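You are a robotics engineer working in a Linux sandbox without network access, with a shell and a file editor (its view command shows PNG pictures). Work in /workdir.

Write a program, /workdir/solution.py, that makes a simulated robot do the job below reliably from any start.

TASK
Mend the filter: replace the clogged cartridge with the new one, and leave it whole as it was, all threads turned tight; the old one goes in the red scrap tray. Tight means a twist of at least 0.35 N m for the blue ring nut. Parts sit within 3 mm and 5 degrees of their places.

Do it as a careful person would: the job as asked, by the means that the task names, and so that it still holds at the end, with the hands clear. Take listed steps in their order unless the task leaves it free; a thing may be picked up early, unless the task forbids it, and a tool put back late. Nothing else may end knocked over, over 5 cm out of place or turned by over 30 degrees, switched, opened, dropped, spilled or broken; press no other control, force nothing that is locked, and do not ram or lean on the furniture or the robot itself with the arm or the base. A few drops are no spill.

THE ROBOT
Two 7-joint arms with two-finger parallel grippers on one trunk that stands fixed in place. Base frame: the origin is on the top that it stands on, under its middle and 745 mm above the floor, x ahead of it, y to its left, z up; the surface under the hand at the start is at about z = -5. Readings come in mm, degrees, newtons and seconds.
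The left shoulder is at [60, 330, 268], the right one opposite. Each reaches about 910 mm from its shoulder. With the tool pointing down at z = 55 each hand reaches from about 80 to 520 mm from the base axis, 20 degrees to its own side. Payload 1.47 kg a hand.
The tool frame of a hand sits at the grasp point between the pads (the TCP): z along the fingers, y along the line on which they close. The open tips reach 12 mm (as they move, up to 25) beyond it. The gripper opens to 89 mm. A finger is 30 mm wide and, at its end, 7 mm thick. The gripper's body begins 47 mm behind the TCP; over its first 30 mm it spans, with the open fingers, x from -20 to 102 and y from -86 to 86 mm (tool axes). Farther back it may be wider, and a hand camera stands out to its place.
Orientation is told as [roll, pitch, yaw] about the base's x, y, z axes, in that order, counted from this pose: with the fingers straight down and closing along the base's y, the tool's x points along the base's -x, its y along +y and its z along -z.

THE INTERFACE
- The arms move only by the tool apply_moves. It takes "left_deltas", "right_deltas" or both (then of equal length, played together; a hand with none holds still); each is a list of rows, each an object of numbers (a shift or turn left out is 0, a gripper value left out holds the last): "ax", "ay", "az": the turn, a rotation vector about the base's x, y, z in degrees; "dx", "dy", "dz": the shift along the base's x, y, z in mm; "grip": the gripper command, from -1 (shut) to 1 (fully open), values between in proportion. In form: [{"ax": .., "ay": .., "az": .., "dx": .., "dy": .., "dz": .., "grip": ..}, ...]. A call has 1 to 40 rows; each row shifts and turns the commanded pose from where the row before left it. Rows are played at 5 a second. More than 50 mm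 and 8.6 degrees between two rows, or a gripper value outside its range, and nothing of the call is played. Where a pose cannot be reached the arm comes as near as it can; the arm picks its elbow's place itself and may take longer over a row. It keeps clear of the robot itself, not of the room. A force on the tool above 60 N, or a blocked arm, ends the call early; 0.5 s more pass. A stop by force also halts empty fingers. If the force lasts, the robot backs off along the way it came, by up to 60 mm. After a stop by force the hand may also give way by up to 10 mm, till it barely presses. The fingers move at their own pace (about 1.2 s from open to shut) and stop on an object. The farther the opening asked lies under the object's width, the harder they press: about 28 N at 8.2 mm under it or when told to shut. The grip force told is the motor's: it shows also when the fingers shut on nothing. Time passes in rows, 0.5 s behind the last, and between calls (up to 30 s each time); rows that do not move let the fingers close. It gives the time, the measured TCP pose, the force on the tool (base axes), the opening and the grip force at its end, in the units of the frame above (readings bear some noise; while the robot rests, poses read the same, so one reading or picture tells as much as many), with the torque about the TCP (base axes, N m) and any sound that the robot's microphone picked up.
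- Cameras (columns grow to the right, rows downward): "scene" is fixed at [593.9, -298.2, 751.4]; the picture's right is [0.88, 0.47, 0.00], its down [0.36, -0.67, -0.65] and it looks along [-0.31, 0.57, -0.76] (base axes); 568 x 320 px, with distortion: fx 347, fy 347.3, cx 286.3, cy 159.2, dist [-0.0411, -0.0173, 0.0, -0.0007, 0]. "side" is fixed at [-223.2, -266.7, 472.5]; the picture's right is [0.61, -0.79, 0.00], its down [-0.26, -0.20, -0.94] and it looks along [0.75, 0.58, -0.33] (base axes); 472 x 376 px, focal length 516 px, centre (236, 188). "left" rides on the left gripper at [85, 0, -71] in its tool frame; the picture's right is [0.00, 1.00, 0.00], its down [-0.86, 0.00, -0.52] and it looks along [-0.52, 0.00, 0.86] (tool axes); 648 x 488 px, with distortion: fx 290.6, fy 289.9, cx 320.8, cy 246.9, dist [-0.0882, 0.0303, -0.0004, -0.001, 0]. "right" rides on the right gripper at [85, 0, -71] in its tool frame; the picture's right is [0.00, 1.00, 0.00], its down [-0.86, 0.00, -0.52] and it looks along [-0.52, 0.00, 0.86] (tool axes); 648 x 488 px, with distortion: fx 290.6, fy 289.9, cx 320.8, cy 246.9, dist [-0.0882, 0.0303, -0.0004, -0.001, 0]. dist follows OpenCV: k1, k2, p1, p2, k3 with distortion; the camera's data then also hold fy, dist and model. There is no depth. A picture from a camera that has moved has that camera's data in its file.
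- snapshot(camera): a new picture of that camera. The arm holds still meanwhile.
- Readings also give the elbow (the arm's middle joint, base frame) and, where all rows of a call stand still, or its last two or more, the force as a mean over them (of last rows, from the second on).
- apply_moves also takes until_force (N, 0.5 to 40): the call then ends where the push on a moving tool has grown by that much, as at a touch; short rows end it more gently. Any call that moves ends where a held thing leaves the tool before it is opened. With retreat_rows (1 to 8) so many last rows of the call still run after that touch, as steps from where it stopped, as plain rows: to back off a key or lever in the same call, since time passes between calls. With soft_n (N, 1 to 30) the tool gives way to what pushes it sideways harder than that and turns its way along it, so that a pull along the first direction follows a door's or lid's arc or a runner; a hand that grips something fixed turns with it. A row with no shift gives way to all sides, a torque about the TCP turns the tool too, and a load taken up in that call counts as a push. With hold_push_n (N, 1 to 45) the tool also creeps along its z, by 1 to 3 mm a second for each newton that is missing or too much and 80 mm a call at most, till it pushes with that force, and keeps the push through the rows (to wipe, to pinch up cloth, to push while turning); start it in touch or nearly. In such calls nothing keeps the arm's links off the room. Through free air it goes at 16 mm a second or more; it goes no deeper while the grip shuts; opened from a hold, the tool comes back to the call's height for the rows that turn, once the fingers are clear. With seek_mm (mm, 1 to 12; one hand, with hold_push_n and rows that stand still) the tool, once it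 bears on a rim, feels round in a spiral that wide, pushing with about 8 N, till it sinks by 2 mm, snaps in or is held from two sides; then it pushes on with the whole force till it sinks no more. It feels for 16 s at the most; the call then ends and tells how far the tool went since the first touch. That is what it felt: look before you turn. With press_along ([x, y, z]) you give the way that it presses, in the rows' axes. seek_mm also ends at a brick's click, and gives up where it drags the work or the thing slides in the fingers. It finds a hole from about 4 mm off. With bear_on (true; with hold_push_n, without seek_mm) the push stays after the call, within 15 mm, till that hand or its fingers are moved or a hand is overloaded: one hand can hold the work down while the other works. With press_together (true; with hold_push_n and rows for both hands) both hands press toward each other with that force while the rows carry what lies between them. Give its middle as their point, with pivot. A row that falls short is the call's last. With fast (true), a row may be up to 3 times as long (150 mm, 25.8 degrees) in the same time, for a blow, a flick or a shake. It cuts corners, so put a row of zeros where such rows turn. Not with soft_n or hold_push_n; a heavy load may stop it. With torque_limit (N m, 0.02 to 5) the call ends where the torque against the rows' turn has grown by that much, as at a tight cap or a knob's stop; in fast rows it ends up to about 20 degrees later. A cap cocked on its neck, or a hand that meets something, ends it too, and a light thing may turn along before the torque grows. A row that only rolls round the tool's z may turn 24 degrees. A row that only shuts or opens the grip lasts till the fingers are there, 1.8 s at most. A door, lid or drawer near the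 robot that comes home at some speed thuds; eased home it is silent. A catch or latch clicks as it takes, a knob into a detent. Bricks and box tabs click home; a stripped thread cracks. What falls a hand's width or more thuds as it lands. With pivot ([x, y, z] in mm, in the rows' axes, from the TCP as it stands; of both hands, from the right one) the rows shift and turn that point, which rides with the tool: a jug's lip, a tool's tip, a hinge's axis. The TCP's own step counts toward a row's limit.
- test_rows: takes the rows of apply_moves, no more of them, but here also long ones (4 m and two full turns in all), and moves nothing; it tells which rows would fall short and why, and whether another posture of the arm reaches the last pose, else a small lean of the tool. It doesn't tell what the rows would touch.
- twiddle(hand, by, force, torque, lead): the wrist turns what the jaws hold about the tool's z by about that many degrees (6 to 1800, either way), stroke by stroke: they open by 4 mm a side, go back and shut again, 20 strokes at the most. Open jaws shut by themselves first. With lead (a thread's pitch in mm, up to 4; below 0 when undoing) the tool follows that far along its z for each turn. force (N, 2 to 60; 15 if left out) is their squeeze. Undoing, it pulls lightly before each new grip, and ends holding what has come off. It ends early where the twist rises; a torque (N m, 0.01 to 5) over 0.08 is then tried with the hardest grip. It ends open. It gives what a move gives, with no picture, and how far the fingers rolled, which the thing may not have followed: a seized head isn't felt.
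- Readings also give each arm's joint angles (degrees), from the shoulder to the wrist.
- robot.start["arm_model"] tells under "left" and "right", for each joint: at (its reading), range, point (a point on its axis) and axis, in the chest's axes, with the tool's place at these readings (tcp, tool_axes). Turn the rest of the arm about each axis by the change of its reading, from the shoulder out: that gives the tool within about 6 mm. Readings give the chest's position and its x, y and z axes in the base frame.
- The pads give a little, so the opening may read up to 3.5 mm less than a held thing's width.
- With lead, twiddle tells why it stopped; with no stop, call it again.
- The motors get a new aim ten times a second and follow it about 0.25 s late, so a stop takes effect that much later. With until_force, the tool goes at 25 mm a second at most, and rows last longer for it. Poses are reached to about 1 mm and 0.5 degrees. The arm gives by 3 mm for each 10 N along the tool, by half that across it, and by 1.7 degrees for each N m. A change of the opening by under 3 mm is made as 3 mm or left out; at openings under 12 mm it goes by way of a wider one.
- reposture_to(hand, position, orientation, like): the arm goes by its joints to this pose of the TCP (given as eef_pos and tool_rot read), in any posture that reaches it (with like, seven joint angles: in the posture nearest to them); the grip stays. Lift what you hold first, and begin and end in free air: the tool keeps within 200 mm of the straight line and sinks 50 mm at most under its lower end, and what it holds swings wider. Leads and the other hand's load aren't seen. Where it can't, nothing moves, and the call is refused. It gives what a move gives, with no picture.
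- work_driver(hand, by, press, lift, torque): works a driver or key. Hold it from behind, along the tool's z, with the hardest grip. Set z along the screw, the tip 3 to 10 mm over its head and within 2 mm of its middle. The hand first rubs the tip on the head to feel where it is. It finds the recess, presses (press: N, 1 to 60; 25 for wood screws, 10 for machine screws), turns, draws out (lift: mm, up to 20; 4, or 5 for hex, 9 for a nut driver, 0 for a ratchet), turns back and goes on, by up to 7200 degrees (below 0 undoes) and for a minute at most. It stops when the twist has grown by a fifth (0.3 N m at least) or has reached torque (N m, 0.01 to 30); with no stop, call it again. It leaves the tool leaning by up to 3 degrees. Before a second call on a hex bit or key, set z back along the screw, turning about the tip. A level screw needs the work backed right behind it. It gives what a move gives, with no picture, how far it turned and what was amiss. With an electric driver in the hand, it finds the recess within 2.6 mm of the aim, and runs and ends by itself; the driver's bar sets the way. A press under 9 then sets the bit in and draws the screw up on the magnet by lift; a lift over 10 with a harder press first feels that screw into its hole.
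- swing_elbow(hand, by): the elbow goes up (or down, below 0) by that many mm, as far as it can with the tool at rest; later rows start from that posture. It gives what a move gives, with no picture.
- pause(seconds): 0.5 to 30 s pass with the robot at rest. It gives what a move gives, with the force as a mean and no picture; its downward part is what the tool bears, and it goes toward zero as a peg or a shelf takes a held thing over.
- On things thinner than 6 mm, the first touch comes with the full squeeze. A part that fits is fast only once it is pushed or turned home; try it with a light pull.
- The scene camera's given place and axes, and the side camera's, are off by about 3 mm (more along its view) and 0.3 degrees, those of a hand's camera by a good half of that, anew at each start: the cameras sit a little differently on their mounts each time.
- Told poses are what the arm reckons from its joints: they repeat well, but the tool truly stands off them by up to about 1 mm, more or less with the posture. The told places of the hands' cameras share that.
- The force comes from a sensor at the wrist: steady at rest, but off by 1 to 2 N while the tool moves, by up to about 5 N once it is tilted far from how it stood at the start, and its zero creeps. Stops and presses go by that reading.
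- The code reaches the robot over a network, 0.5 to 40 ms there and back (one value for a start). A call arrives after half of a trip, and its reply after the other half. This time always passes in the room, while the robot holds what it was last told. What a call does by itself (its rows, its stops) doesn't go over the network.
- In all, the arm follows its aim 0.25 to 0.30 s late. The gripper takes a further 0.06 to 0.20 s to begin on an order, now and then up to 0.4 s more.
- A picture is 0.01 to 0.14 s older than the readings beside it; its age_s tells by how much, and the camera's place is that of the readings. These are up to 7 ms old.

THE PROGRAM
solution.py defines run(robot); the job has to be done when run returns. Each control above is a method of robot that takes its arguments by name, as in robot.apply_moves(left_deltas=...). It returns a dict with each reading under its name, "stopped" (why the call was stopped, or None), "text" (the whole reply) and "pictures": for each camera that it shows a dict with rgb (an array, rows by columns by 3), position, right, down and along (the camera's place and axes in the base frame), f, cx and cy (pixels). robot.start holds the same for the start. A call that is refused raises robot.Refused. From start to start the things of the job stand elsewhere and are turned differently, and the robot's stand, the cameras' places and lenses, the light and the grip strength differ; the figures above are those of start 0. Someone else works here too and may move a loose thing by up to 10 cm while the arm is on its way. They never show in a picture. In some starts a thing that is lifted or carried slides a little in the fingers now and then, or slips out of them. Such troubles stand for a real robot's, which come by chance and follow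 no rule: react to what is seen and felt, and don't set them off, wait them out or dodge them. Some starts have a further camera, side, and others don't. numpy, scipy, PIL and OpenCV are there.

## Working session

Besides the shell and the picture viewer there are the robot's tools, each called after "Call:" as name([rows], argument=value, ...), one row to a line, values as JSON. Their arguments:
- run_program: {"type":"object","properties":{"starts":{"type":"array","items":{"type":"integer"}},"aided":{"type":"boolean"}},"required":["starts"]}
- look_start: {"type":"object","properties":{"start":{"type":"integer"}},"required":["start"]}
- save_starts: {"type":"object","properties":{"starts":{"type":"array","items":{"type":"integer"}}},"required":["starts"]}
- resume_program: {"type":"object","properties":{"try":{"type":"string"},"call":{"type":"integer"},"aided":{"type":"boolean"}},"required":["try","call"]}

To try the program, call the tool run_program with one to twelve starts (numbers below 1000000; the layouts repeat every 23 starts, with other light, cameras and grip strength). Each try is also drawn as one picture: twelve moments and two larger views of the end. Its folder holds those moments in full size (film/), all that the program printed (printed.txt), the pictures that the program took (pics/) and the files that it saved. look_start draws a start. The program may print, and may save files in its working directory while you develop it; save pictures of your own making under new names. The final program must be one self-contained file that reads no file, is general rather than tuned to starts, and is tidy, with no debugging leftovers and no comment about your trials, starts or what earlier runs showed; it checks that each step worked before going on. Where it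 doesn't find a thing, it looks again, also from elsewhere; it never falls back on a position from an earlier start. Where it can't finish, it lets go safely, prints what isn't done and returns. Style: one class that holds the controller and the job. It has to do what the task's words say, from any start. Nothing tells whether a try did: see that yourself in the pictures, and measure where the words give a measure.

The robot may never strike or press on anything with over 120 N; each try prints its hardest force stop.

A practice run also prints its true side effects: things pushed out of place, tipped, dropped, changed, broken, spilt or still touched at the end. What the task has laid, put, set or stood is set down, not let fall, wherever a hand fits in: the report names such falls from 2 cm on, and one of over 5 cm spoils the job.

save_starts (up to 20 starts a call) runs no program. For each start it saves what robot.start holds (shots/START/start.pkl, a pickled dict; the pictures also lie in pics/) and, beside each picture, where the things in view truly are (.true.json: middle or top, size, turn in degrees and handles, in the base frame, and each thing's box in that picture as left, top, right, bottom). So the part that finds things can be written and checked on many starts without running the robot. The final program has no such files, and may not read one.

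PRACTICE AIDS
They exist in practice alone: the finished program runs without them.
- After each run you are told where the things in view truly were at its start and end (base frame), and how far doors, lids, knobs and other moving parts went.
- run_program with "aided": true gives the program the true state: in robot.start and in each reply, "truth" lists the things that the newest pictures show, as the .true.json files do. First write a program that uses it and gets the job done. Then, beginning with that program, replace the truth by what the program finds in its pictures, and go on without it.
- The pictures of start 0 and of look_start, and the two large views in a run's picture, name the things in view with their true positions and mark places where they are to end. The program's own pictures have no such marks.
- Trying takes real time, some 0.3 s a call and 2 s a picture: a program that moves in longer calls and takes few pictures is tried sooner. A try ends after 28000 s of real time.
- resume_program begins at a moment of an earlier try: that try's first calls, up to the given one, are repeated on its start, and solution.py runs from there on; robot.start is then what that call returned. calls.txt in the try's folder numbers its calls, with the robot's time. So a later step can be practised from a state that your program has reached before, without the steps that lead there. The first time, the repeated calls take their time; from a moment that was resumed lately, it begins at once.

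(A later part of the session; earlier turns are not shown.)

```bash
cd /workdir && cat > summ.py <<'E'
import pickle, json, glob
for s in range(23):
    d=pickle.load(open(f'shots/{s}/start.pkl','rb'))
    T={}
    for f in glob.glob(f'shots/{s}/pics/*.true.json'):
        for t in json.load(open(f))['things']: T[t['name']]=t
    print('==',s,list(d['pictures'].keys()), 'L',d['left_eef_pos'],d['left_tool_rot'],'R',d['right_eef_pos'],d['right_tool_rot'])
    for n,t in T.items():
        print('   ',n,t.get('centre',t.get('top')),t.get('size'),t.get('yaw'),t.get('tilt'),t.get('foot_top_z'))
E
python3 summ.py
```

```text
== 0 ['scene', 'right', 'left', 'side'] L [359.0, 293.5, 349.5] [0.0, -0.2, 0.0] R [390.2, -32.4, 315.0] [0.2, 0.0, -0.1]
    new cartridge [411.0, -5.0, 54.0] [35.0, 35.0, 110.0] -106.0 0 [-1.0, 109.0]
    white filter dome [436.0, 144.0, 133.0] [44.0, 44.0, 32.0] -105.0 0 [117.0, 149.0]
    blue ring nut [436.0, 144.0, 114.0] [54.0, 54.0, 21.0] -105.0 0 [104.0, 125.0]
    clogged cartridge [436.0, 144.0, 84.0] [35.0, 35.0, 110.0] -105.0 0 [29.0, 139.0]
    filter scrap [429.0, 340.0, -1.0] [139.0, 139.0] -98.0 None None
    spares tray [411.0, -5.0, 3.0] [110.0, 110.0, 16.0] -106.0 0 [-5.0, 11.0]
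    limescale filter leaflet [617.0, 66.0, 127.0] [420.0, 193.0, 265.0] -103.0 0 [-5.0, 260.0]
    limescale filter [436.0, 144.0, 54.0] [150.0, 110.0, 118.0] -105.0 0 [-5.0, 113.0]
    red scrap tray [429.0, 340.0, 10.0] [149.0, 149.0, 31.0] -98.0 0 [-5.0, 26.0]
    yellow t-shirt [537.0, -233.0, 30.0] None None None None
== 1 ['scene', 'right', 'left', 'side'] L [404.3, 431.4, 308.0] [0.0, 0.0, 0.0] R [384.6, 74.5, 378.8] [0.0, 0.0, 0.0]
    new cartridge [176.0, 113.0, 61.0] [37.0, 37.0, 115.0] -121.0 0 [4.0, 119.0]
    white filter dome [342.0, 208.0, 144.0] [46.0, 46.0, 34.0] -141.0 0 [127.0, 161.0]
    blue ring nut [342.0, 208.0, 125.0] [57.0, 57.0, 22.0] -141.0 0 [114.0, 136.0]
    clogged cartridge [342.0, 208.0, 93.0] [37.0, 37.0, 115.0] -141.0 0 [35.0, 150.0]
    filter scrap [454.0, 408.0, 3.0] [146.0, 146.0] -135.0 None None
    limescale filter leaflet [456.0, 50.0, 132.0] [420.0, 193.0, 265.0] -140.0 0 [-1.0, 265.0]
    red scrap tray [454.0, 408.0, 14.0] [156.0, 156.0, 30.0] -135.0 0 [-1.0, 29.0]
    limescale filter [342.0, 208.0, 61.0] [157.0, 115.0, 124.0] -141.0 0 [-1.0, 123.0]
    spares tray [176.0, 113.0, 8.0] [115.0, 115.0, 17.0] -121.0 0 [-1.0, 16.0]
== 2 ['scene', 'right', 'left', 'side'] L [303.2, 247.5, 396.6] [0.0, 0.0, 0.0] R [462.6, -12.9, 379.3] [0.0, 0.0, 0.1]
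    new cartridge [290.0, 41.0, 58.0] [37.0, 37.0, 117.0] -144.0 0 [0.0, 117.0]
    white filter dome [443.0, 111.0, 142.0] [46.0, 46.0, 34.0] -148.0 0 [125.0, 159.0]
    blue ring nut [443.0, 111.0, 123.0] [57.0, 57.0, 22.0] -148.0 0 [112.0, 134.0]
    clogged cartridge [443.0, 111.0, 90.0] [37.0, 37.0, 117.0] -148.0 0 [32.0, 149.0]
    filter scrap [574.0, 278.0, 0.0] [140.0, 140.0] -162.0 None None
    limescale filter leaflet [558.0, -27.0, 128.0] [420.0, 193.0, 265.0] -147.0 0 [-4.0, 261.0]
    limescale filter [443.0, 111.0, 58.0] [160.0, 117.0, 126.0] -148.0 0 [-4.0, 121.0]
    spares tray [290.0, 41.0, 4.0] [117.0, 117.0, 17.0] -144.0 0 [-4.0, 13.0]
== 3 ['scene', 'right', 'left', 'side'] L [348.1, 304.8, 379.1] [0.0, 0.0, 0.0] R [381.1, -88.4, 400.3] [0.0, -0.1, 0.0]
    new cartridge [284.0, -40.0, 55.0] [34.0, 34.0, 106.0] -115.0 0 [2.0, 107.0]
    white filter dome [394.0, 85.0, 130.0] [42.0, 42.0, 31.0] -124.0 0 [115.0, 146.0]
    blue ring nut [394.0, 85.0, 113.0] [52.0, 52.0, 20.0] -124.0 0 [103.0, 123.0]
    clogged cartridge [394.0, 85.0, 83.0] [34.0, 34.0, 106.0] -124.0 0 [30.0, 136.0]
    filter scrap [428.0, 287.0, 2.0] [147.0, 147.0] -120.0 None None
    red scrap tray [428.0, 287.0, 13.0] [158.0, 158.0, 30.0] -120.0 0 [-2.0, 28.0]
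    limescale filter leaflet [582.0, 28.0, 130.0] [420.0, 193.0, 265.0] -124.0 0 [-2.0, 263.0]
    spares tray [284.0, -40.0, 6.0] [106.0, 106.0, 15.0] -115.0 0 [-2.0, 13.0]
    limescale filter [394.0, 85.0, 55.0] [144.0, 106.0, 113.0] -124.0 0 [-2.0, 111.0]
    yellow t-shirt [365.0, -305.0, 33.0] None None None None
== 4 ['scene', 'right', 'left', 'side'] L [385.0, 256.5, 312.9] [-0.1, 0.0, -0.1] R [377.2, -104.1, 301.5] [0.1, -0.1, 0.0]
    new cartridge [273.0, -59.0, 57.0] [34.0, 34.0, 108.0] -129.0 0 [3.0, 111.0]
    white filter dome [380.0, 67.0, 134.0] [43.0, 43.0, 31.0] -122.0 0 [119.0, 150.0]
    blue ring nut [380.0, 67.0, 117.0] [53.0, 53.0, 21.0] -122.0 0 [106.0, 127.0]
    clogged cartridge [380.0, 67.0, 86.0] [34.0, 34.0, 108.0] -122.0 0 [32.0, 140.0]
    filter scrap [482.0, 252.0, 3.0] [145.0, 145.0] -119.0 None None
    limescale filter leaflet [562.0, 8.0, 131.0] [420.0, 193.0, 265.0] -123.0 0 [-1.0, 264.0]
    spares tray [273.0, -59.0, 7.0] [108.0, 108.0, 16.0] -129.0 0 [-1.0, 15.0]
    red scrap tray [482.0, 252.0, 15.0] [155.0, 155.0, 32.0] -119.0 0 [-1.0, 31.0]
    limescale filter [380.0, 67.0, 57.0] [147.0, 108.0, 116.0] -122.0 0 [-1.0, 115.0]
    yellow t-shirt [365.0, -324.0, 34.0] None None None None
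== 5 ['scene', 'right', 'left', 'side'] L [370.4, 127.3, 359.3] [0.0, 0.0, 0.1] R [352.8, -170.5, 381.3] [0.0, -0.1, -0.1]
    new cartridge [436.0, -186.0, 50.0] [34.0, 34.0, 108.0] -98.0 0 [-4.0, 104.0]
    white filter dome [428.0, 11.0, 127.0] [43.0, 43.0, 31.0] -93.0 0 [112.0, 143.0]
    blue ring nut [428.0, 11.0, 109.0] [53.0, 53.0, 21.0] -93.0 0 [99.0, 120.0]
    clogged cartridge [428.0, 11.0, 79.0] [34.0, 34.0, 108.0] -93.0 0 [26.0, 133.0]
    filter scrap [367.0, 201.0, -4.0] [137.0, 137.0] -79.0 None None
    red scrap tray [367.0, 201.0, 6.0] [147.0, 147.0, 28.0] -79.0 0 [-8.0, 20.0]
    limescale filter [428.0, 11.0, 50.0] [147.0, 108.0, 116.0] -93.0 0 [-8.0, 108.0]
    spares tray [436.0, -186.0, 0.0] [108.0, 108.0, 16.0] -98.0 0 [-8.0, 8.0]
    limescale filter leaflet [625.0, -13.0, 125.0] [420.0, 193.0, 265.0] -94.0 0 [-8.0, 258.0]
== 6 ['scene', 'right', 'left', 'side'] L [314.9, 431.0, 390.9] [0.0, -0.1, 0.0] R [463.0, -2.5, 358.0] [0.0, 0.0, 0.0]
    new cartridge [416.0, 35.0, 57.0] [35.0, 35.0, 110.0] -77.0 0 [2.0, 112.0]
    white filter dome [422.0, 214.0, 136.0] [44.0, 44.0, 32.0] -89.0 0 [120.0, 152.0]
    blue ring nut [422.0, 214.0, 118.0] [54.0, 54.0, 21.0] -89.0 0 [108.0, 129.0]
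    clogged cartridge [422.0, 214.0, 87.0] [35.0, 35.0, 110.0] -89.0 0 [32.0, 142.0]
    filter scrap [361.0, 412.0, 2.0] [150.0, 150.0] -98.0 None None
    spares tray [416.0, 35.0, 6.0] [110.0, 110.0, 16.0] -77.0 0 [-2.0, 14.0]
    yellow t-shirt [624.0, -121.0, 33.0] None None None None
    red scrap tray [361.0, 412.0, 14.0] [161.0, 161.0, 32.0] -98.0 0 [-2.0, 30.0]
    limescale filter leaflet [600.0, 259.0, 131.0] [420.0, 193.0, 265.0] -89.0 0 [-2.0, 263.0]
    limescale filter [422.0, 214.0, 57.0] [150.0, 110.0, 118.0] -89.0 0 [-2.0, 116.0]
== 7 ['scene', 'right', 'left', 'side'] L [311.0, 441.5, 378.8] [-0.2, -0.1, -0.2] R [390.1, 31.0, 333.7] [0.1, 0.0, 0.0]
    new cartridge [187.0, 114.0, 56.0] [36.0, 36.0, 114.0] -156.0 0 [0.0, 113.0]
    white filter dome [358.0, 202.0, 138.0] [45.0, 45.0, 33.0] -145.0 0 [122.0, 155.0]
    blue ring nut [358.0, 202.0, 119.0] [56.0, 56.0, 22.0] -145.0 0 [108.0, 130.0]
    clogged cartridge [358.0, 202.0, 87.0] [36.0, 36.0, 114.0] -145.0 0 [31.0, 144.0]
    filter scrap [472.0, 378.0, 0.0] [150.0, 150.0] -140.0 None None
    limescale filter leaflet [498.0, 75.0, 128.0] [420.0, 193.0, 265.0] -148.0 0 [-4.0, 261.0]
    limescale filter [358.0, 202.0, 56.0] [155.0, 114.0, 122.0] -145.0 0 [-4.0, 117.0]
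    spares tray [187.0, 114.0, 4.0] [114.0, 114.0, 17.0] -156.0 0 [-4.0, 12.0]
    yellow t-shirt [192.0, -152.0, 31.0] None None None None
    red scrap tray [472.0, 378.0, 11.0] [160.0, 160.0, 32.0] -140.0 0 [-4.0, 27.0]
== 8 ['scene', 'right', 'left', 'side'] L [398.8, 460.1, 389.2] [0.0, 0.1, 0.1] R [462.6, 1.5, 333.6] [0.0, 0.0, 0.0]
    new cartridge [401.0, 31.0, 56.0] [35.0, 35.0, 109.0] -81.0 0 [1.0, 111.0]
    white filter dome [433.0, 198.0, 135.0] [43.0, 43.0, 32.0] -91.0 0 [119.0, 150.0]
    blue ring nut [433.0, 198.0, 116.0] [54.0, 54.0, 21.0] -91.0 0 [106.0, 127.0]
    clogged cartridge [433.0, 198.0, 86.0] [35.0, 35.0, 109.0] -91.0 0 [31.0, 140.0]
    filter scrap [359.0, 411.0, 2.0] [137.0, 137.0] -121.0 None None
    spares tray [401.0, 31.0, 5.0] [109.0, 109.0, 16.0] -81.0 0 [-2.0, 13.0]
    limescale filter leaflet [639.0, 184.0, 130.0] [420.0, 193.0, 265.0] -91.0 0 [-2.0, 263.0]
    yellow t-shirt [618.0, -146.0, 33.0] None None None None
    limescale filter [433.0, 198.0, 56.0] [149.0, 109.0, 117.0] -91.0 0 [-2.0, 115.0]
    red scrap tray [359.0, 411.0, 13.0] [146.0, 146.0, 31.0] -121.0 0 [-2.0, 29.0]
== 9 ['scene', 'right', 'left', 'side'] L [385.3, 256.7, 354.6] [0.0, 0.0, 0.0] R [383.1, -77.6, 313.5] [0.1, 0.0, 0.0]
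    new cartridge [290.0, -39.0, 51.0] [36.0, 36.0, 112.0] -106.0 0 [-5.0, 107.0]
    white filter dome [387.0, 97.0, 132.0] [45.0, 45.0, 33.0] -121.0 0 [116.0, 148.0]
    blue ring nut [387.0, 97.0, 113.0] [55.0, 55.0, 21.0] -121.0 0 [103.0, 124.0]
    clogged cartridge [387.0, 97.0, 82.0] [36.0, 36.0, 112.0] -121.0 0 [26.0, 138.0]
    filter scrap [430.0, 324.0, -5.0] [131.0, 131.0] -102.0 None None
    limescale filter leaflet [570.0, 37.0, 123.0] [420.0, 193.0, 265.0] -122.0 0 [-9.0, 256.0]
    spares tray [290.0, -39.0, -1.0] [112.0, 112.0, 16.0] -106.0 0 [-9.0, 7.0]
    limescale filter [387.0, 97.0, 51.0] [153.0, 112.0, 121.0] -121.0 0 [-9.0, 111.0]
    yellow t-shirt [377.0, -294.0, 26.0] None None None None
    red scrap tray [430.0, 324.0, 7.0] [141.0, 141.0, 32.0] -102.0 0 [-9.0, 23.0]
== 10 ['scene', 'right', 'left', 'side'] L [389.5, 377.6, 331.4] [0.0, 0.0, 0.0] R [461.7, -27.7, 344.0] [0.0, 0.1, 0.0]
    new cartridge [408.0, -2.0, 55.0] [34.0, 34.0, 106.0] -91.0 0 [2.0, 108.0]
    white filter dome [450.0, 151.0, 132.0] [42.0, 42.0, 31.0] -97.0 0 [116.0, 147.0]
    blue ring nut [450.0, 151.0, 114.0] [52.0, 52.0, 20.0] -97.0 0 [104.0, 124.0]
    clogged cartridge [450.0, 151.0, 84.0] [34.0, 34.0, 106.0] -97.0 0 [31.0, 137.0]
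    filter scrap [420.0, 351.0, 2.0] [135.0, 135.0] -112.0 None None
    red scrap tray [420.0, 351.0, 13.0] [145.0, 145.0, 30.0] -112.0 0 [-2.0, 28.0]
    spares tray [408.0, -2.0, 6.0] [106.0, 106.0, 15.0] -91.0 0 [-2.0, 14.0]
    limescale filter leaflet [621.0, 152.0, 131.0] [420.0, 193.0, 265.0] -97.0 0 [-2.0, 263.0]
    limescale filter [450.0, 151.0, 55.0] [145.0, 106.0, 114.0] -97.0 0 [-2.0, 112.0]
    yellow t-shirt [602.0, -209.0, 33.0] None None None None
== 11 ['scene', 'right', 'left', 'side'] L [408.5, 218.1, 290.1] [0.0, 0.0, 0.0] R [315.4, -52.1, 380.0] [-0.1, 0.0, 0.0]
    new cartridge [291.0, -105.0, 51.0] [33.0, 33.0, 104.0] -137.0 0 [-2.0, 103.0]
    white filter dome [397.0, 62.0, 125.0] [41.0, 41.0, 30.0] -122.0 0 [110.0, 141.0]
    blue ring nut [397.0, 62.0, 108.0] [51.0, 51.0, 20.0] -122.0 0 [98.0, 118.0]
    clogged cartridge [397.0, 62.0, 79.0] [33.0, 33.0, 104.0] -122.0 0 [27.0, 131.0]
    filter scrap [441.0, 282.0, -2.0] [132.0, 132.0] -106.0 None None
    red scrap tray [441.0, 282.0, 9.0] [142.0, 142.0, 28.0] -106.0 0 [-5.0, 23.0]
    limescale filter [397.0, 62.0, 51.0] [142.0, 104.0, 112.0] -122.0 0 [-5.0, 106.0]
    limescale filter leaflet [568.0, -32.0, 127.0] [420.0, 193.0, 265.0] -121.0 0 [-5.0, 260.0]
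    spares tray [291.0, -105.0, 2.0] [104.0, 104.0, 15.0] -137.0 0 [-5.0, 10.0]
== 12 ['scene', 'right', 'left', 'side'] L [335.3, 512.8, 367.0] [0.0, 0.0, 0.0] R [318.3, 37.2, 390.4] [0.0, 0.0, -0.1]
    new cartridge [211.0, 96.0, 53.0] [34.0, 34.0, 106.0] -154.0 0 [0.0, 106.0]
    white filter dome [362.0, 193.0, 129.0] [42.0, 42.0, 31.0] -146.0 0 [113.0, 144.0]
    blue ring nut [362.0, 193.0, 111.0] [52.0, 52.0, 20.0] -146.0 0 [101.0, 121.0]
    clogged cartridge [362.0, 193.0, 82.0] [34.0, 34.0, 106.0] -146.0 0 [29.0, 135.0]
    filter scrap [483.0, 359.0, 0.0] [145.0, 145.0] -159.0 None None
    limescale filter leaflet [443.0, 27.0, 129.0] [420.0, 193.0, 265.0] -146.0 0 [-4.0, 262.0]
    limescale filter [362.0, 193.0, 53.0] [144.0, 106.0, 113.0] -146.0 0 [-4.0, 110.0]
    spares tray [211.0, 96.0, 4.0] [106.0, 106.0, 15.0] -154.0 0 [-4.0, 12.0]
    red scrap tray [483.0, 359.0, 10.0] [155.0, 155.0, 28.0] -159.0 0 [-4.0, 24.0]
    yellow t-shirt [190.0, -158.0, 32.0] None None None None
== 13 ['scene', 'right', 'left', 'side'] L [350.9, 497.2, 411.3] [0.0, 0.0, -0.1] R [389.5, 43.5, 314.9] [0.0, 0.0, 0.0]
    new cartridge [327.0, 71.0, 59.0] [36.0, 36.0, 114.0] -90.0 0 [2.0, 116.0]
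    white filter dome [341.0, 227.0, 141.0] [45.0, 45.0, 33.0] -90.0 0 [125.0, 158.0]
    blue ring nut [341.0, 227.0, 122.0] [56.0, 56.0, 22.0] -90.0 0 [111.0, 133.0]
    clogged cartridge [341.0, 227.0, 90.0] [36.0, 36.0, 114.0] -90.0 0 [33.0, 147.0]
    filter scrap [265.0, 429.0, 1.0] [133.0, 133.0] -94.0 None None
    spares tray [327.0, 71.0, 6.0] [114.0, 114.0, 17.0] -90.0 0 [-2.0, 14.0]
    limescale filter leaflet [527.0, 253.0, 130.0] [420.0, 193.0, 265.0] -92.0 0 [-2.0, 263.0]
    limescale filter [341.0, 227.0, 59.0] [156.0, 114.0, 123.0] -90.0 0 [-2.0, 120.0]
    yellow t-shirt [537.0, -112.0, 33.0] None None None None
    red scrap tray [265.0, 429.0, 12.0] [143.0, 143.0, 28.0] -94.0 0 [-2.0, 26.0]
    teal beach shorts [522.0, 648.0, 31.0] None None None None
== 14 ['scene', 'right', 'left', 'side'] L [380.5, 338.2, 383.6] [0.0, 0.0, 0.0] R [462.2, -10.4, 305.7] [0.0, 0.1, 0.1]
    new cartridge [280.0, 47.0, 46.0] [32.0, 32.0, 102.0] -121.0 0 [-5.0, 97.0]
    white filter dome [434.0, 124.0, 119.0] [40.0, 40.0, 30.0] -148.0 0 [104.0, 134.0]
    blue ring nut [434.0, 124.0, 102.0] [50.0, 50.0, 19.0] -148.0 0 [92.0, 112.0]
    clogged cartridge [434.0, 124.0, 74.0] [32.0, 32.0, 102.0] -148.0 0 [23.0, 125.0]
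    filter scrap [537.0, 282.0, -4.0] [133.0, 133.0] -136.0 None None
    limescale filter leaflet [548.0, -27.0, 124.0] [420.0, 193.0, 265.0] -149.0 0 [-8.0, 257.0]
    limescale filter [434.0, 124.0, 46.0] [139.0, 102.0, 109.0] -148.0 0 [-8.0, 101.0]
    spares tray [280.0, 47.0, -1.0] [102.0, 102.0, 15.0] -121.0 0 [-8.0, 6.0]
    yellow t-shirt [249.0, -221.0, 27.0] None None None None
    red scrap tray [537.0, 282.0, 7.0] [142.0, 142.0, 30.0] -136.0 0 [-8.0, 22.0]
== 15 ['scene', 'right', 'left', 'side'] L [445.9, 462.1, 294.3] [0.0, 0.0, 0.0] R [462.4, 3.1, 368.8] [0.0, 0.0, 0.1]
    new cartridge [120.0, 114.0, 55.0] [34.0, 34.0, 108.0] -152.0 0 [1.0, 109.0]
    white filter dome [281.0, 226.0, 133.0] [43.0, 43.0, 31.0] -138.0 0 [117.0, 149.0]
    blue ring nut [281.0, 226.0, 115.0] [53.0, 53.0, 21.0] -138.0 0 [105.0, 125.0]
    clogged cartridge [281.0, 226.0, 85.0] [34.0, 34.0, 108.0] -138.0 0 [31.0, 139.0]
    filter scrap [397.0, 411.0, 1.0] [142.0, 142.0] -143.0 None None
    red scrap tray [397.0, 411.0, 12.0] [152.0, 152.0, 28.0] -143.0 0 [-2.0, 26.0]
    limescale filter leaflet [386.0, 77.0, 130.0] [420.0, 193.0, 265.0] -139.0 0 [-2.0, 263.0]
    teal beach shorts [718.0, 368.0, 31.0] None None None None
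    limescale filter [281.0, 226.0, 55.0] [147.0, 108.0, 116.0] -138.0 0 [-2.0, 113.0]
== 16 ['scene', 'right', 'left', 'side'] L [372.4, 522.0, 324.4] [0.0, 0.0, 0.1] R [316.4, 52.7, 392.0] [0.0, 0.0, 0.0]
    new cartridge [256.0, 8.0, 55.0] [37.0, 37.0, 116.0] -98.0 0 [-3.0, 113.0]
    white filter dome [304.0, 182.0, 138.0] [46.0, 46.0, 34.0] -101.0 0 [121.0, 155.0]
    blue ring nut [304.0, 182.0, 119.0] [57.0, 57.0, 22.0] -101.0 0 [108.0, 130.0]
    clogged cartridge [304.0, 182.0, 87.0] [37.0, 37.0, 116.0] -101.0 0 [29.0, 144.0]
    filter scrap [280.0, 387.0, -3.0] [129.0, 129.0] -99.0 None None
    teal beach shorts [562.0, 562.0, 26.0] None None None None
    red scrap tray [280.0, 387.0, 7.0] [138.0, 138.0, 28.0] -99.0 0 [-7.0, 21.0]
    limescale filter leaflet [493.0, 171.0, 125.0] [420.0, 193.0, 265.0] -103.0 0 [-7.0, 258.0]
    limescale filter [304.0, 182.0, 55.0] [158.0, 116.0, 124.0] -101.0 0 [-7.0, 117.0]
    spares tray [256.0, 8.0, 1.0] [116.0, 116.0, 17.0] -98.0 0 [-7.0, 10.0]
== 17 ['scene', 'right', 'left', 'side'] L [341.4, 191.1, 380.9] [0.1, 0.0, -0.2] R [385.7, -67.4, 294.3] [0.0, 0.0, 0.0]
    new cartridge [255.0, -79.0, 54.0] [33.0, 33.0, 104.0] -115.0 0 [2.0, 106.0]
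    white filter dome [380.0, 43.0, 129.0] [41.0, 41.0, 30.0] -127.0 0 [114.0, 144.0]
    blue ring nut [380.0, 43.0, 112.0] [51.0, 51.0, 20.0] -127.0 0 [102.0, 122.0]
    clogged cartridge [380.0, 43.0, 82.0] [33.0, 33.0, 104.0] -127.0 0 [30.0, 135.0]
    filter scrap [446.0, 261.0, 2.0] [151.0, 151.0] -146.0 None None
    limescale filter leaflet [542.0, -31.0, 131.0] [420.0, 193.0, 265.0] -129.0 0 [-2.0, 263.0]
    limescale filter [380.0, 43.0, 54.0] [142.0, 104.0, 112.0] -127.0 0 [-2.0, 110.0]
    spares tray [255.0, -79.0, 6.0] [104.0, 104.0, 15.0] -115.0 0 [-2.0, 13.0]
    yellow t-shirt [329.0, -345.0, 33.0] None None None None
    red scrap tray [446.0, 261.0, 13.0] [162.0, 162.0, 30.0] -146.0 0 [-2.0, 28.0]
== 18 ['scene', 'right', 'left', 'side'] L [352.3, 300.1, 376.1] [0.0, 0.0, 0.0] R [390.0, -37.4, 296.8] [0.0, 0.0, 0.0]
    new cartridge [267.0, 19.0, 56.0] [34.0, 34.0, 107.0] -151.0 0 [2.0, 110.0]
    white filter dome [428.0, 122.0, 133.0] [43.0, 43.0, 31.0] -146.0 0 [118.0, 149.0]
    blue ring nut [428.0, 122.0, 115.0] [53.0, 53.0, 21.0] -146.0 0 [105.0, 126.0]
    clogged cartridge [428.0, 122.0, 85.0] [34.0, 34.0, 107.0] -146.0 0 [32.0, 139.0]
    filter scrap [561.0, 283.0, 2.0] [151.0, 151.0] -126.0 None None
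    limescale filter leaflet [570.0, 2.0, 131.0] [420.0, 193.0, 265.0] -146.0 0 [-2.0, 264.0]
    limescale filter [428.0, 122.0, 56.0] [147.0, 107.0, 115.0] -146.0 0 [-2.0, 114.0]
    spares tray [267.0, 19.0, 6.0] [107.0, 107.0, 16.0] -151.0 0 [-2.0, 14.0]
    yellow t-shirt [256.0, -230.0, 34.0] None None None None
    red scrap tray [561.0, 283.0, 13.0] [162.0, 162.0, 28.0] -126.0 0 [-2.0, 27.0]
== 19 ['scene', 'right', 'left', 'side'] L [422.6, 481.0, 303.3] [-0.1, 0.0, 0.0] R [389.4, 40.2, 356.8] [0.0, 0.0, 0.0]
    new cartridge [358.0, 21.0, 58.0] [36.0, 36.0, 112.0] -86.0 0 [2.0, 114.0]
    white filter dome [383.0, 180.0, 139.0] [45.0, 45.0, 33.0] -97.0 0 [123.0, 155.0]
    blue ring nut [383.0, 180.0, 120.0] [55.0, 55.0, 21.0] -97.0 0 [110.0, 131.0]
    clogged cartridge [383.0, 180.0, 89.0] [36.0, 36.0, 112.0] -97.0 0 [33.0, 145.0]
    filter scrap [328.0, 393.0, 2.0] [151.0, 151.0] -83.0 None None
    red scrap tray [328.0, 393.0, 13.0] [162.0, 162.0, 30.0] -83.0 0 [-2.0, 28.0]
    limescale filter leaflet [566.0, 153.0, 131.0] [420.0, 193.0, 265.0] -94.0 0 [-2.0, 263.0]
    teal beach shorts [619.0, 574.0, 31.0] None None None None
    spares tray [358.0, 21.0, 6.0] [112.0, 112.0, 16.0] -86.0 0 [-2.0, 14.0]
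    limescale filter [383.0, 180.0, 58.0] [153.0, 112.0, 121.0] -97.0 0 [-2.0, 118.0]
    yellow t-shirt [533.0, -182.0, 33.0] None None None None
== 20 ['scene', 'right', 'left', 'side'] L [363.2, 286.6, 329.5] [0.0, 0.1, 0.1] R [444.6, -126.9, 289.9] [0.0, -0.1, 0.0]
    new cartridge [276.0, -59.0, 52.0] [33.0, 33.0, 104.0] -136.0 0 [1.0, 104.0]
    white filter dome [377.0, 62.0, 127.0] [41.0, 41.0, 30.0] -121.0 0 [112.0, 142.0]
    blue ring nut [377.0, 62.0, 110.0] [51.0, 51.0, 20.0] -121.0 0 [100.0, 120.0]
    clogged cartridge [377.0, 62.0, 81.0] [33.0, 33.0, 104.0] -121.0 0 [29.0, 133.0]
    filter scrap [408.0, 271.0, 1.0] [139.0, 139.0] -129.0 None None
    limescale filter leaflet [534.0, -12.0, 130.0] [420.0, 193.0, 265.0] -123.0 0 [-3.0, 262.0]
    red scrap tray [408.0, 271.0, 11.0] [149.0, 149.0, 28.0] -129.0 0 [-3.0, 25.0]
    yellow t-shirt [368.0, -329.0, 32.0] None None None None
    limescale filter [377.0, 62.0, 52.0] [141.0, 104.0, 111.0] -121.0 0 [-3.0, 108.0]
    spares tray [276.0, -59.0, 4.0] [104.0, 104.0, 15.0] -136.0 0 [-3.0, 12.0]
== 21 ['scene', 'right', 'left', 'side'] L [405.3, 375.4, 391.8] [-0.1, -0.1, 0.0] R [319.3, -25.7, 408.2] [0.0, 0.0, -0.1]
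    new cartridge [280.0, 10.0, 63.0] [38.0, 38.0, 119.0] -135.0 0 [3.0, 122.0]
    white filter dome [431.0, 104.0, 148.0] [47.0, 47.0, 35.0] -146.0 0 [130.0, 165.0]
    blue ring nut [431.0, 104.0, 128.0] [58.0, 58.0, 23.0] -146.0 0 [117.0, 139.0]
    clogged cartridge [431.0, 104.0, 95.0] [38.0, 38.0, 119.0] -146.0 0 [36.0, 154.0]
    filter scrap [571.0, 274.0, 3.0] [140.0, 140.0] -160.0 None None
    limescale filter leaflet [558.0, -35.0, 132.0] [420.0, 193.0, 265.0] -144.0 0 [-1.0, 264.0]
    spares tray [280.0, 10.0, 8.0] [119.0, 119.0, 17.0] -135.0 0 [-1.0, 16.0]
    limescale filter [431.0, 104.0, 63.0] [162.0, 119.0, 127.0] -146.0 0 [-1.0, 126.0]
    red scrap tray [571.0, 274.0, 14.0] [150.0, 150.0, 30.0] -160.0 0 [-1.0, 29.0]
    yellow t-shirt [260.0, -248.0, 34.0] None None None None
== 22 ['scene', 'right', 'left', 'side'] L [348.5, 511.2, 326.8] [0.0, 0.1, -0.2] R [462.4, 15.1, 316.9] [0.0, 0.0, 0.0]
    new cartridge [147.0, 147.0, 56.0] [36.0, 36.0, 114.0] -129.0 0 [-1.0, 113.0]
    white filter dome [286.0, 242.0, 138.0] [45.0, 45.0, 33.0] -137.0 0 [121.0, 154.0]
    blue ring nut [286.0, 242.0, 119.0] [56.0, 56.0, 22.0] -137.0 0 [108.0, 130.0]
    clogged cartridge [286.0, 242.0, 87.0] [36.0, 36.0, 114.0] -137.0 0 [30.0, 144.0]
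    filter scrap [379.0, 401.0, -1.0] [149.0, 149.0] -135.0 None None
    limescale filter leaflet [423.0, 117.0, 128.0] [420.0, 193.0, 265.0] -133.0 0 [-5.0, 260.0]
    red scrap tray [379.0, 401.0, 9.0] [160.0, 160.0, 28.0] -135.0 0 [-5.0, 23.0]
    limescale filter [286.0, 242.0, 56.0] [155.0, 114.0, 122.0] -137.0 0 [-5.0, 117.0]
    yellow t-shirt [168.0, -131.0, 30.0] None None None None
```

```bash
cd /workdir && python3 -c "
import cv2
im=cv2.imread('shots/0/pics/000_side.png')
cv2.imwrite('v_side.png',cv2.resize(im[110:376,130:472],None,fx=4,fy=4,interpolation=cv2.INTER_CUBIC))
im=cv2.imread('shots/0/pics/000_right.png')
cv2.imwrite('v_right.png',cv2.resize(cv2.rotate(im[100:450,190:560],cv2.ROTATE_180),None,fx=3,fy=3,interpolation=cv2.INTER_CUBIC))
"
```

```text
(no output)
```

View /workdir/v_side.png

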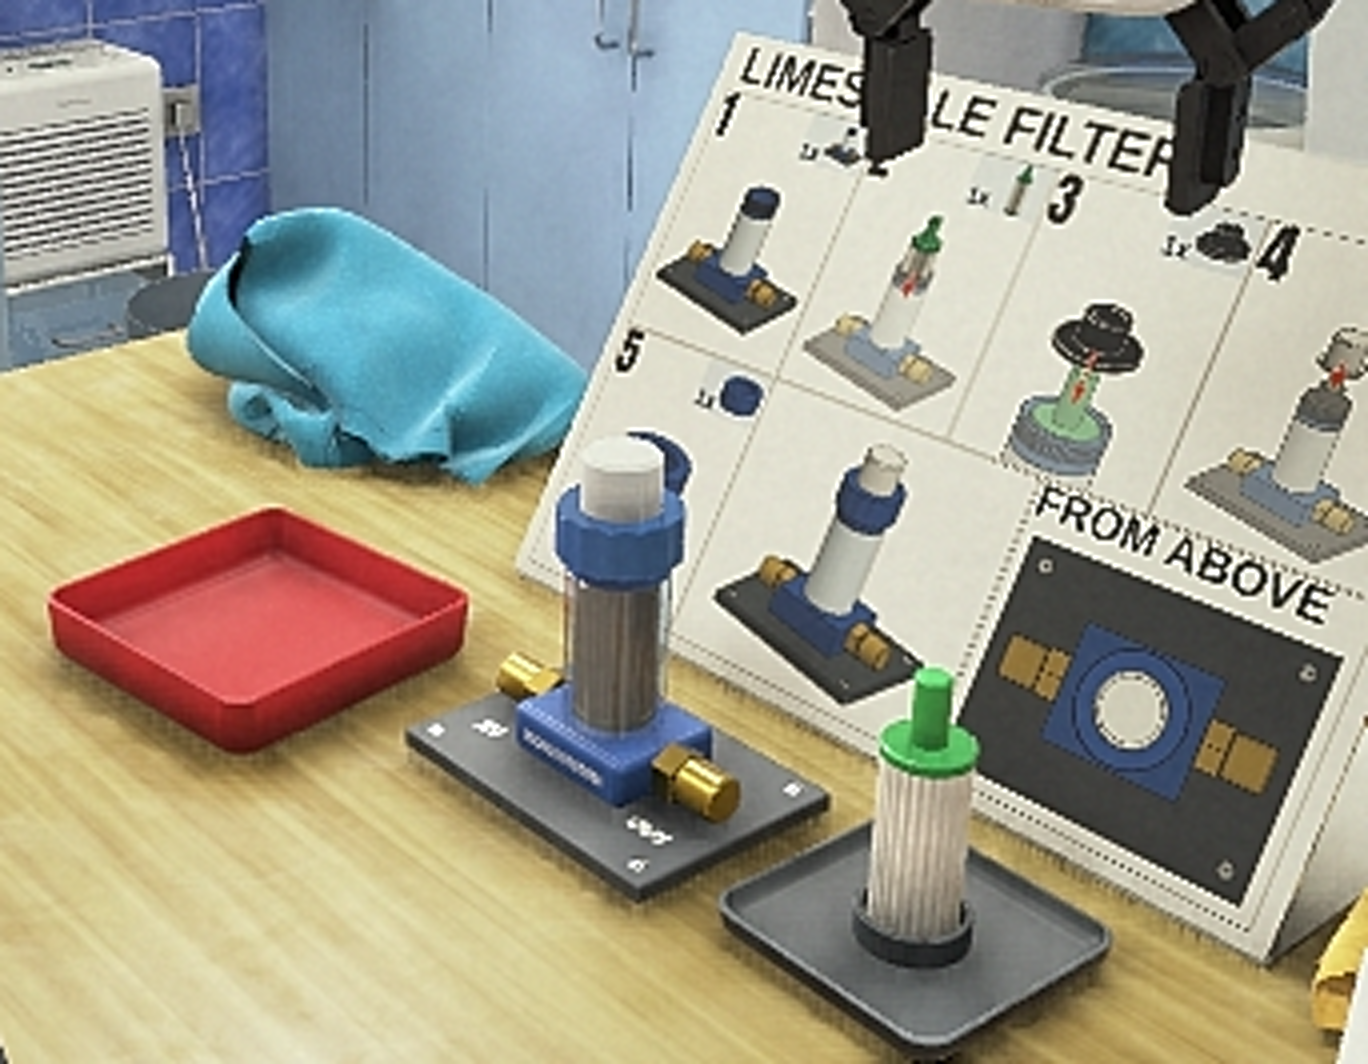

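View /workdir/v_right.png

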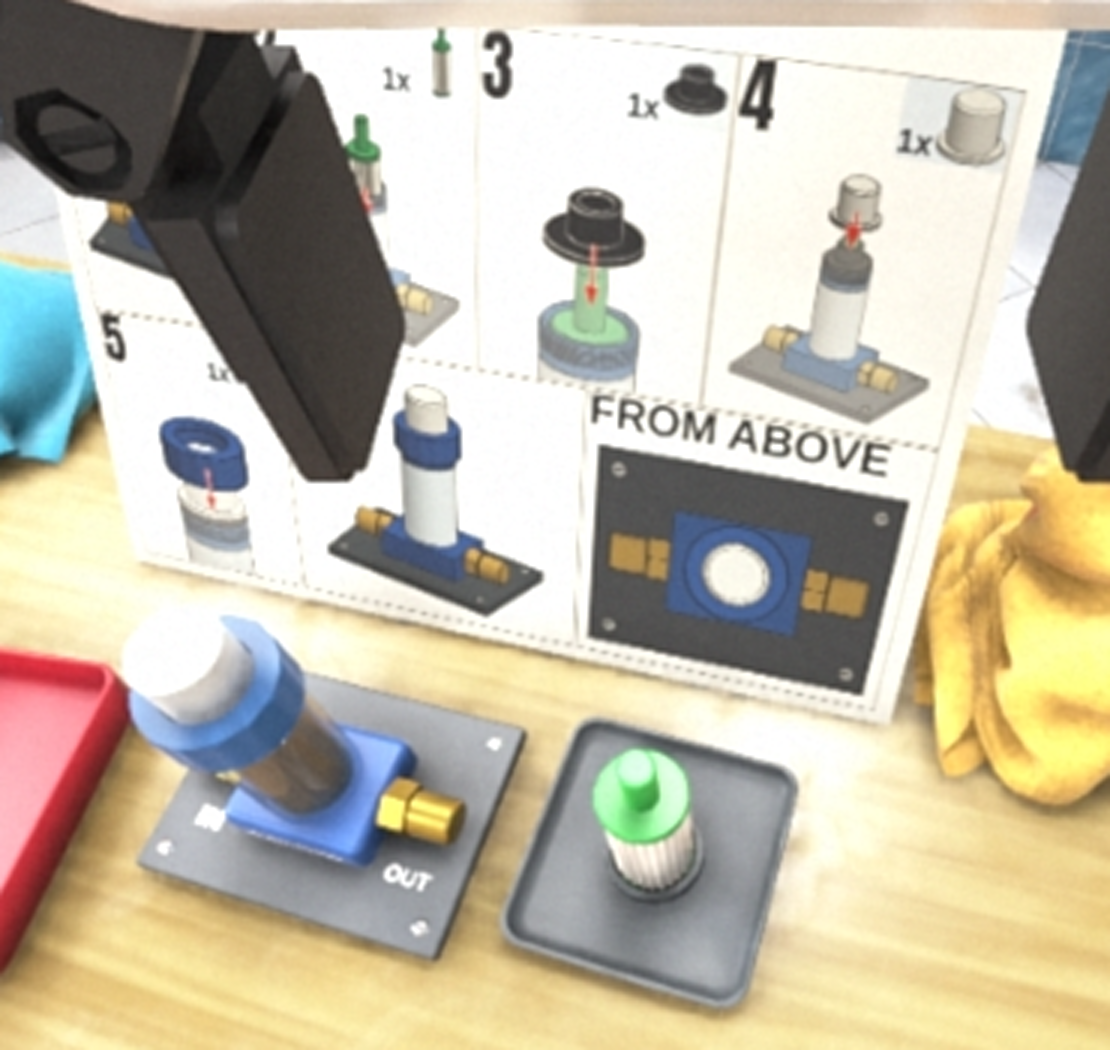

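```bash
cd /workdir && python3 -c "
import cv2, numpy as np
for name,cam,sc in (('m_side','side',0.8),('m_scene','scene',0.7)):
    ims=[]
    for s in range(1,21):
        im=cv2.imread(f'shots/{s}/pics/000_{cam}.png')
        im=cv2.resize(im,(400,300) if cam=='side' else (450,254))
        cv2.putText(im,str(s),(5,20),0,0.7,(0,0,255),2)
        ims.append(im)
    cv2.imwrite(name+'.png',np.vstack([np.hstack(ims[i*4:i*4+4]) for i in range(5)]))
"
```

```text
(no output)
```

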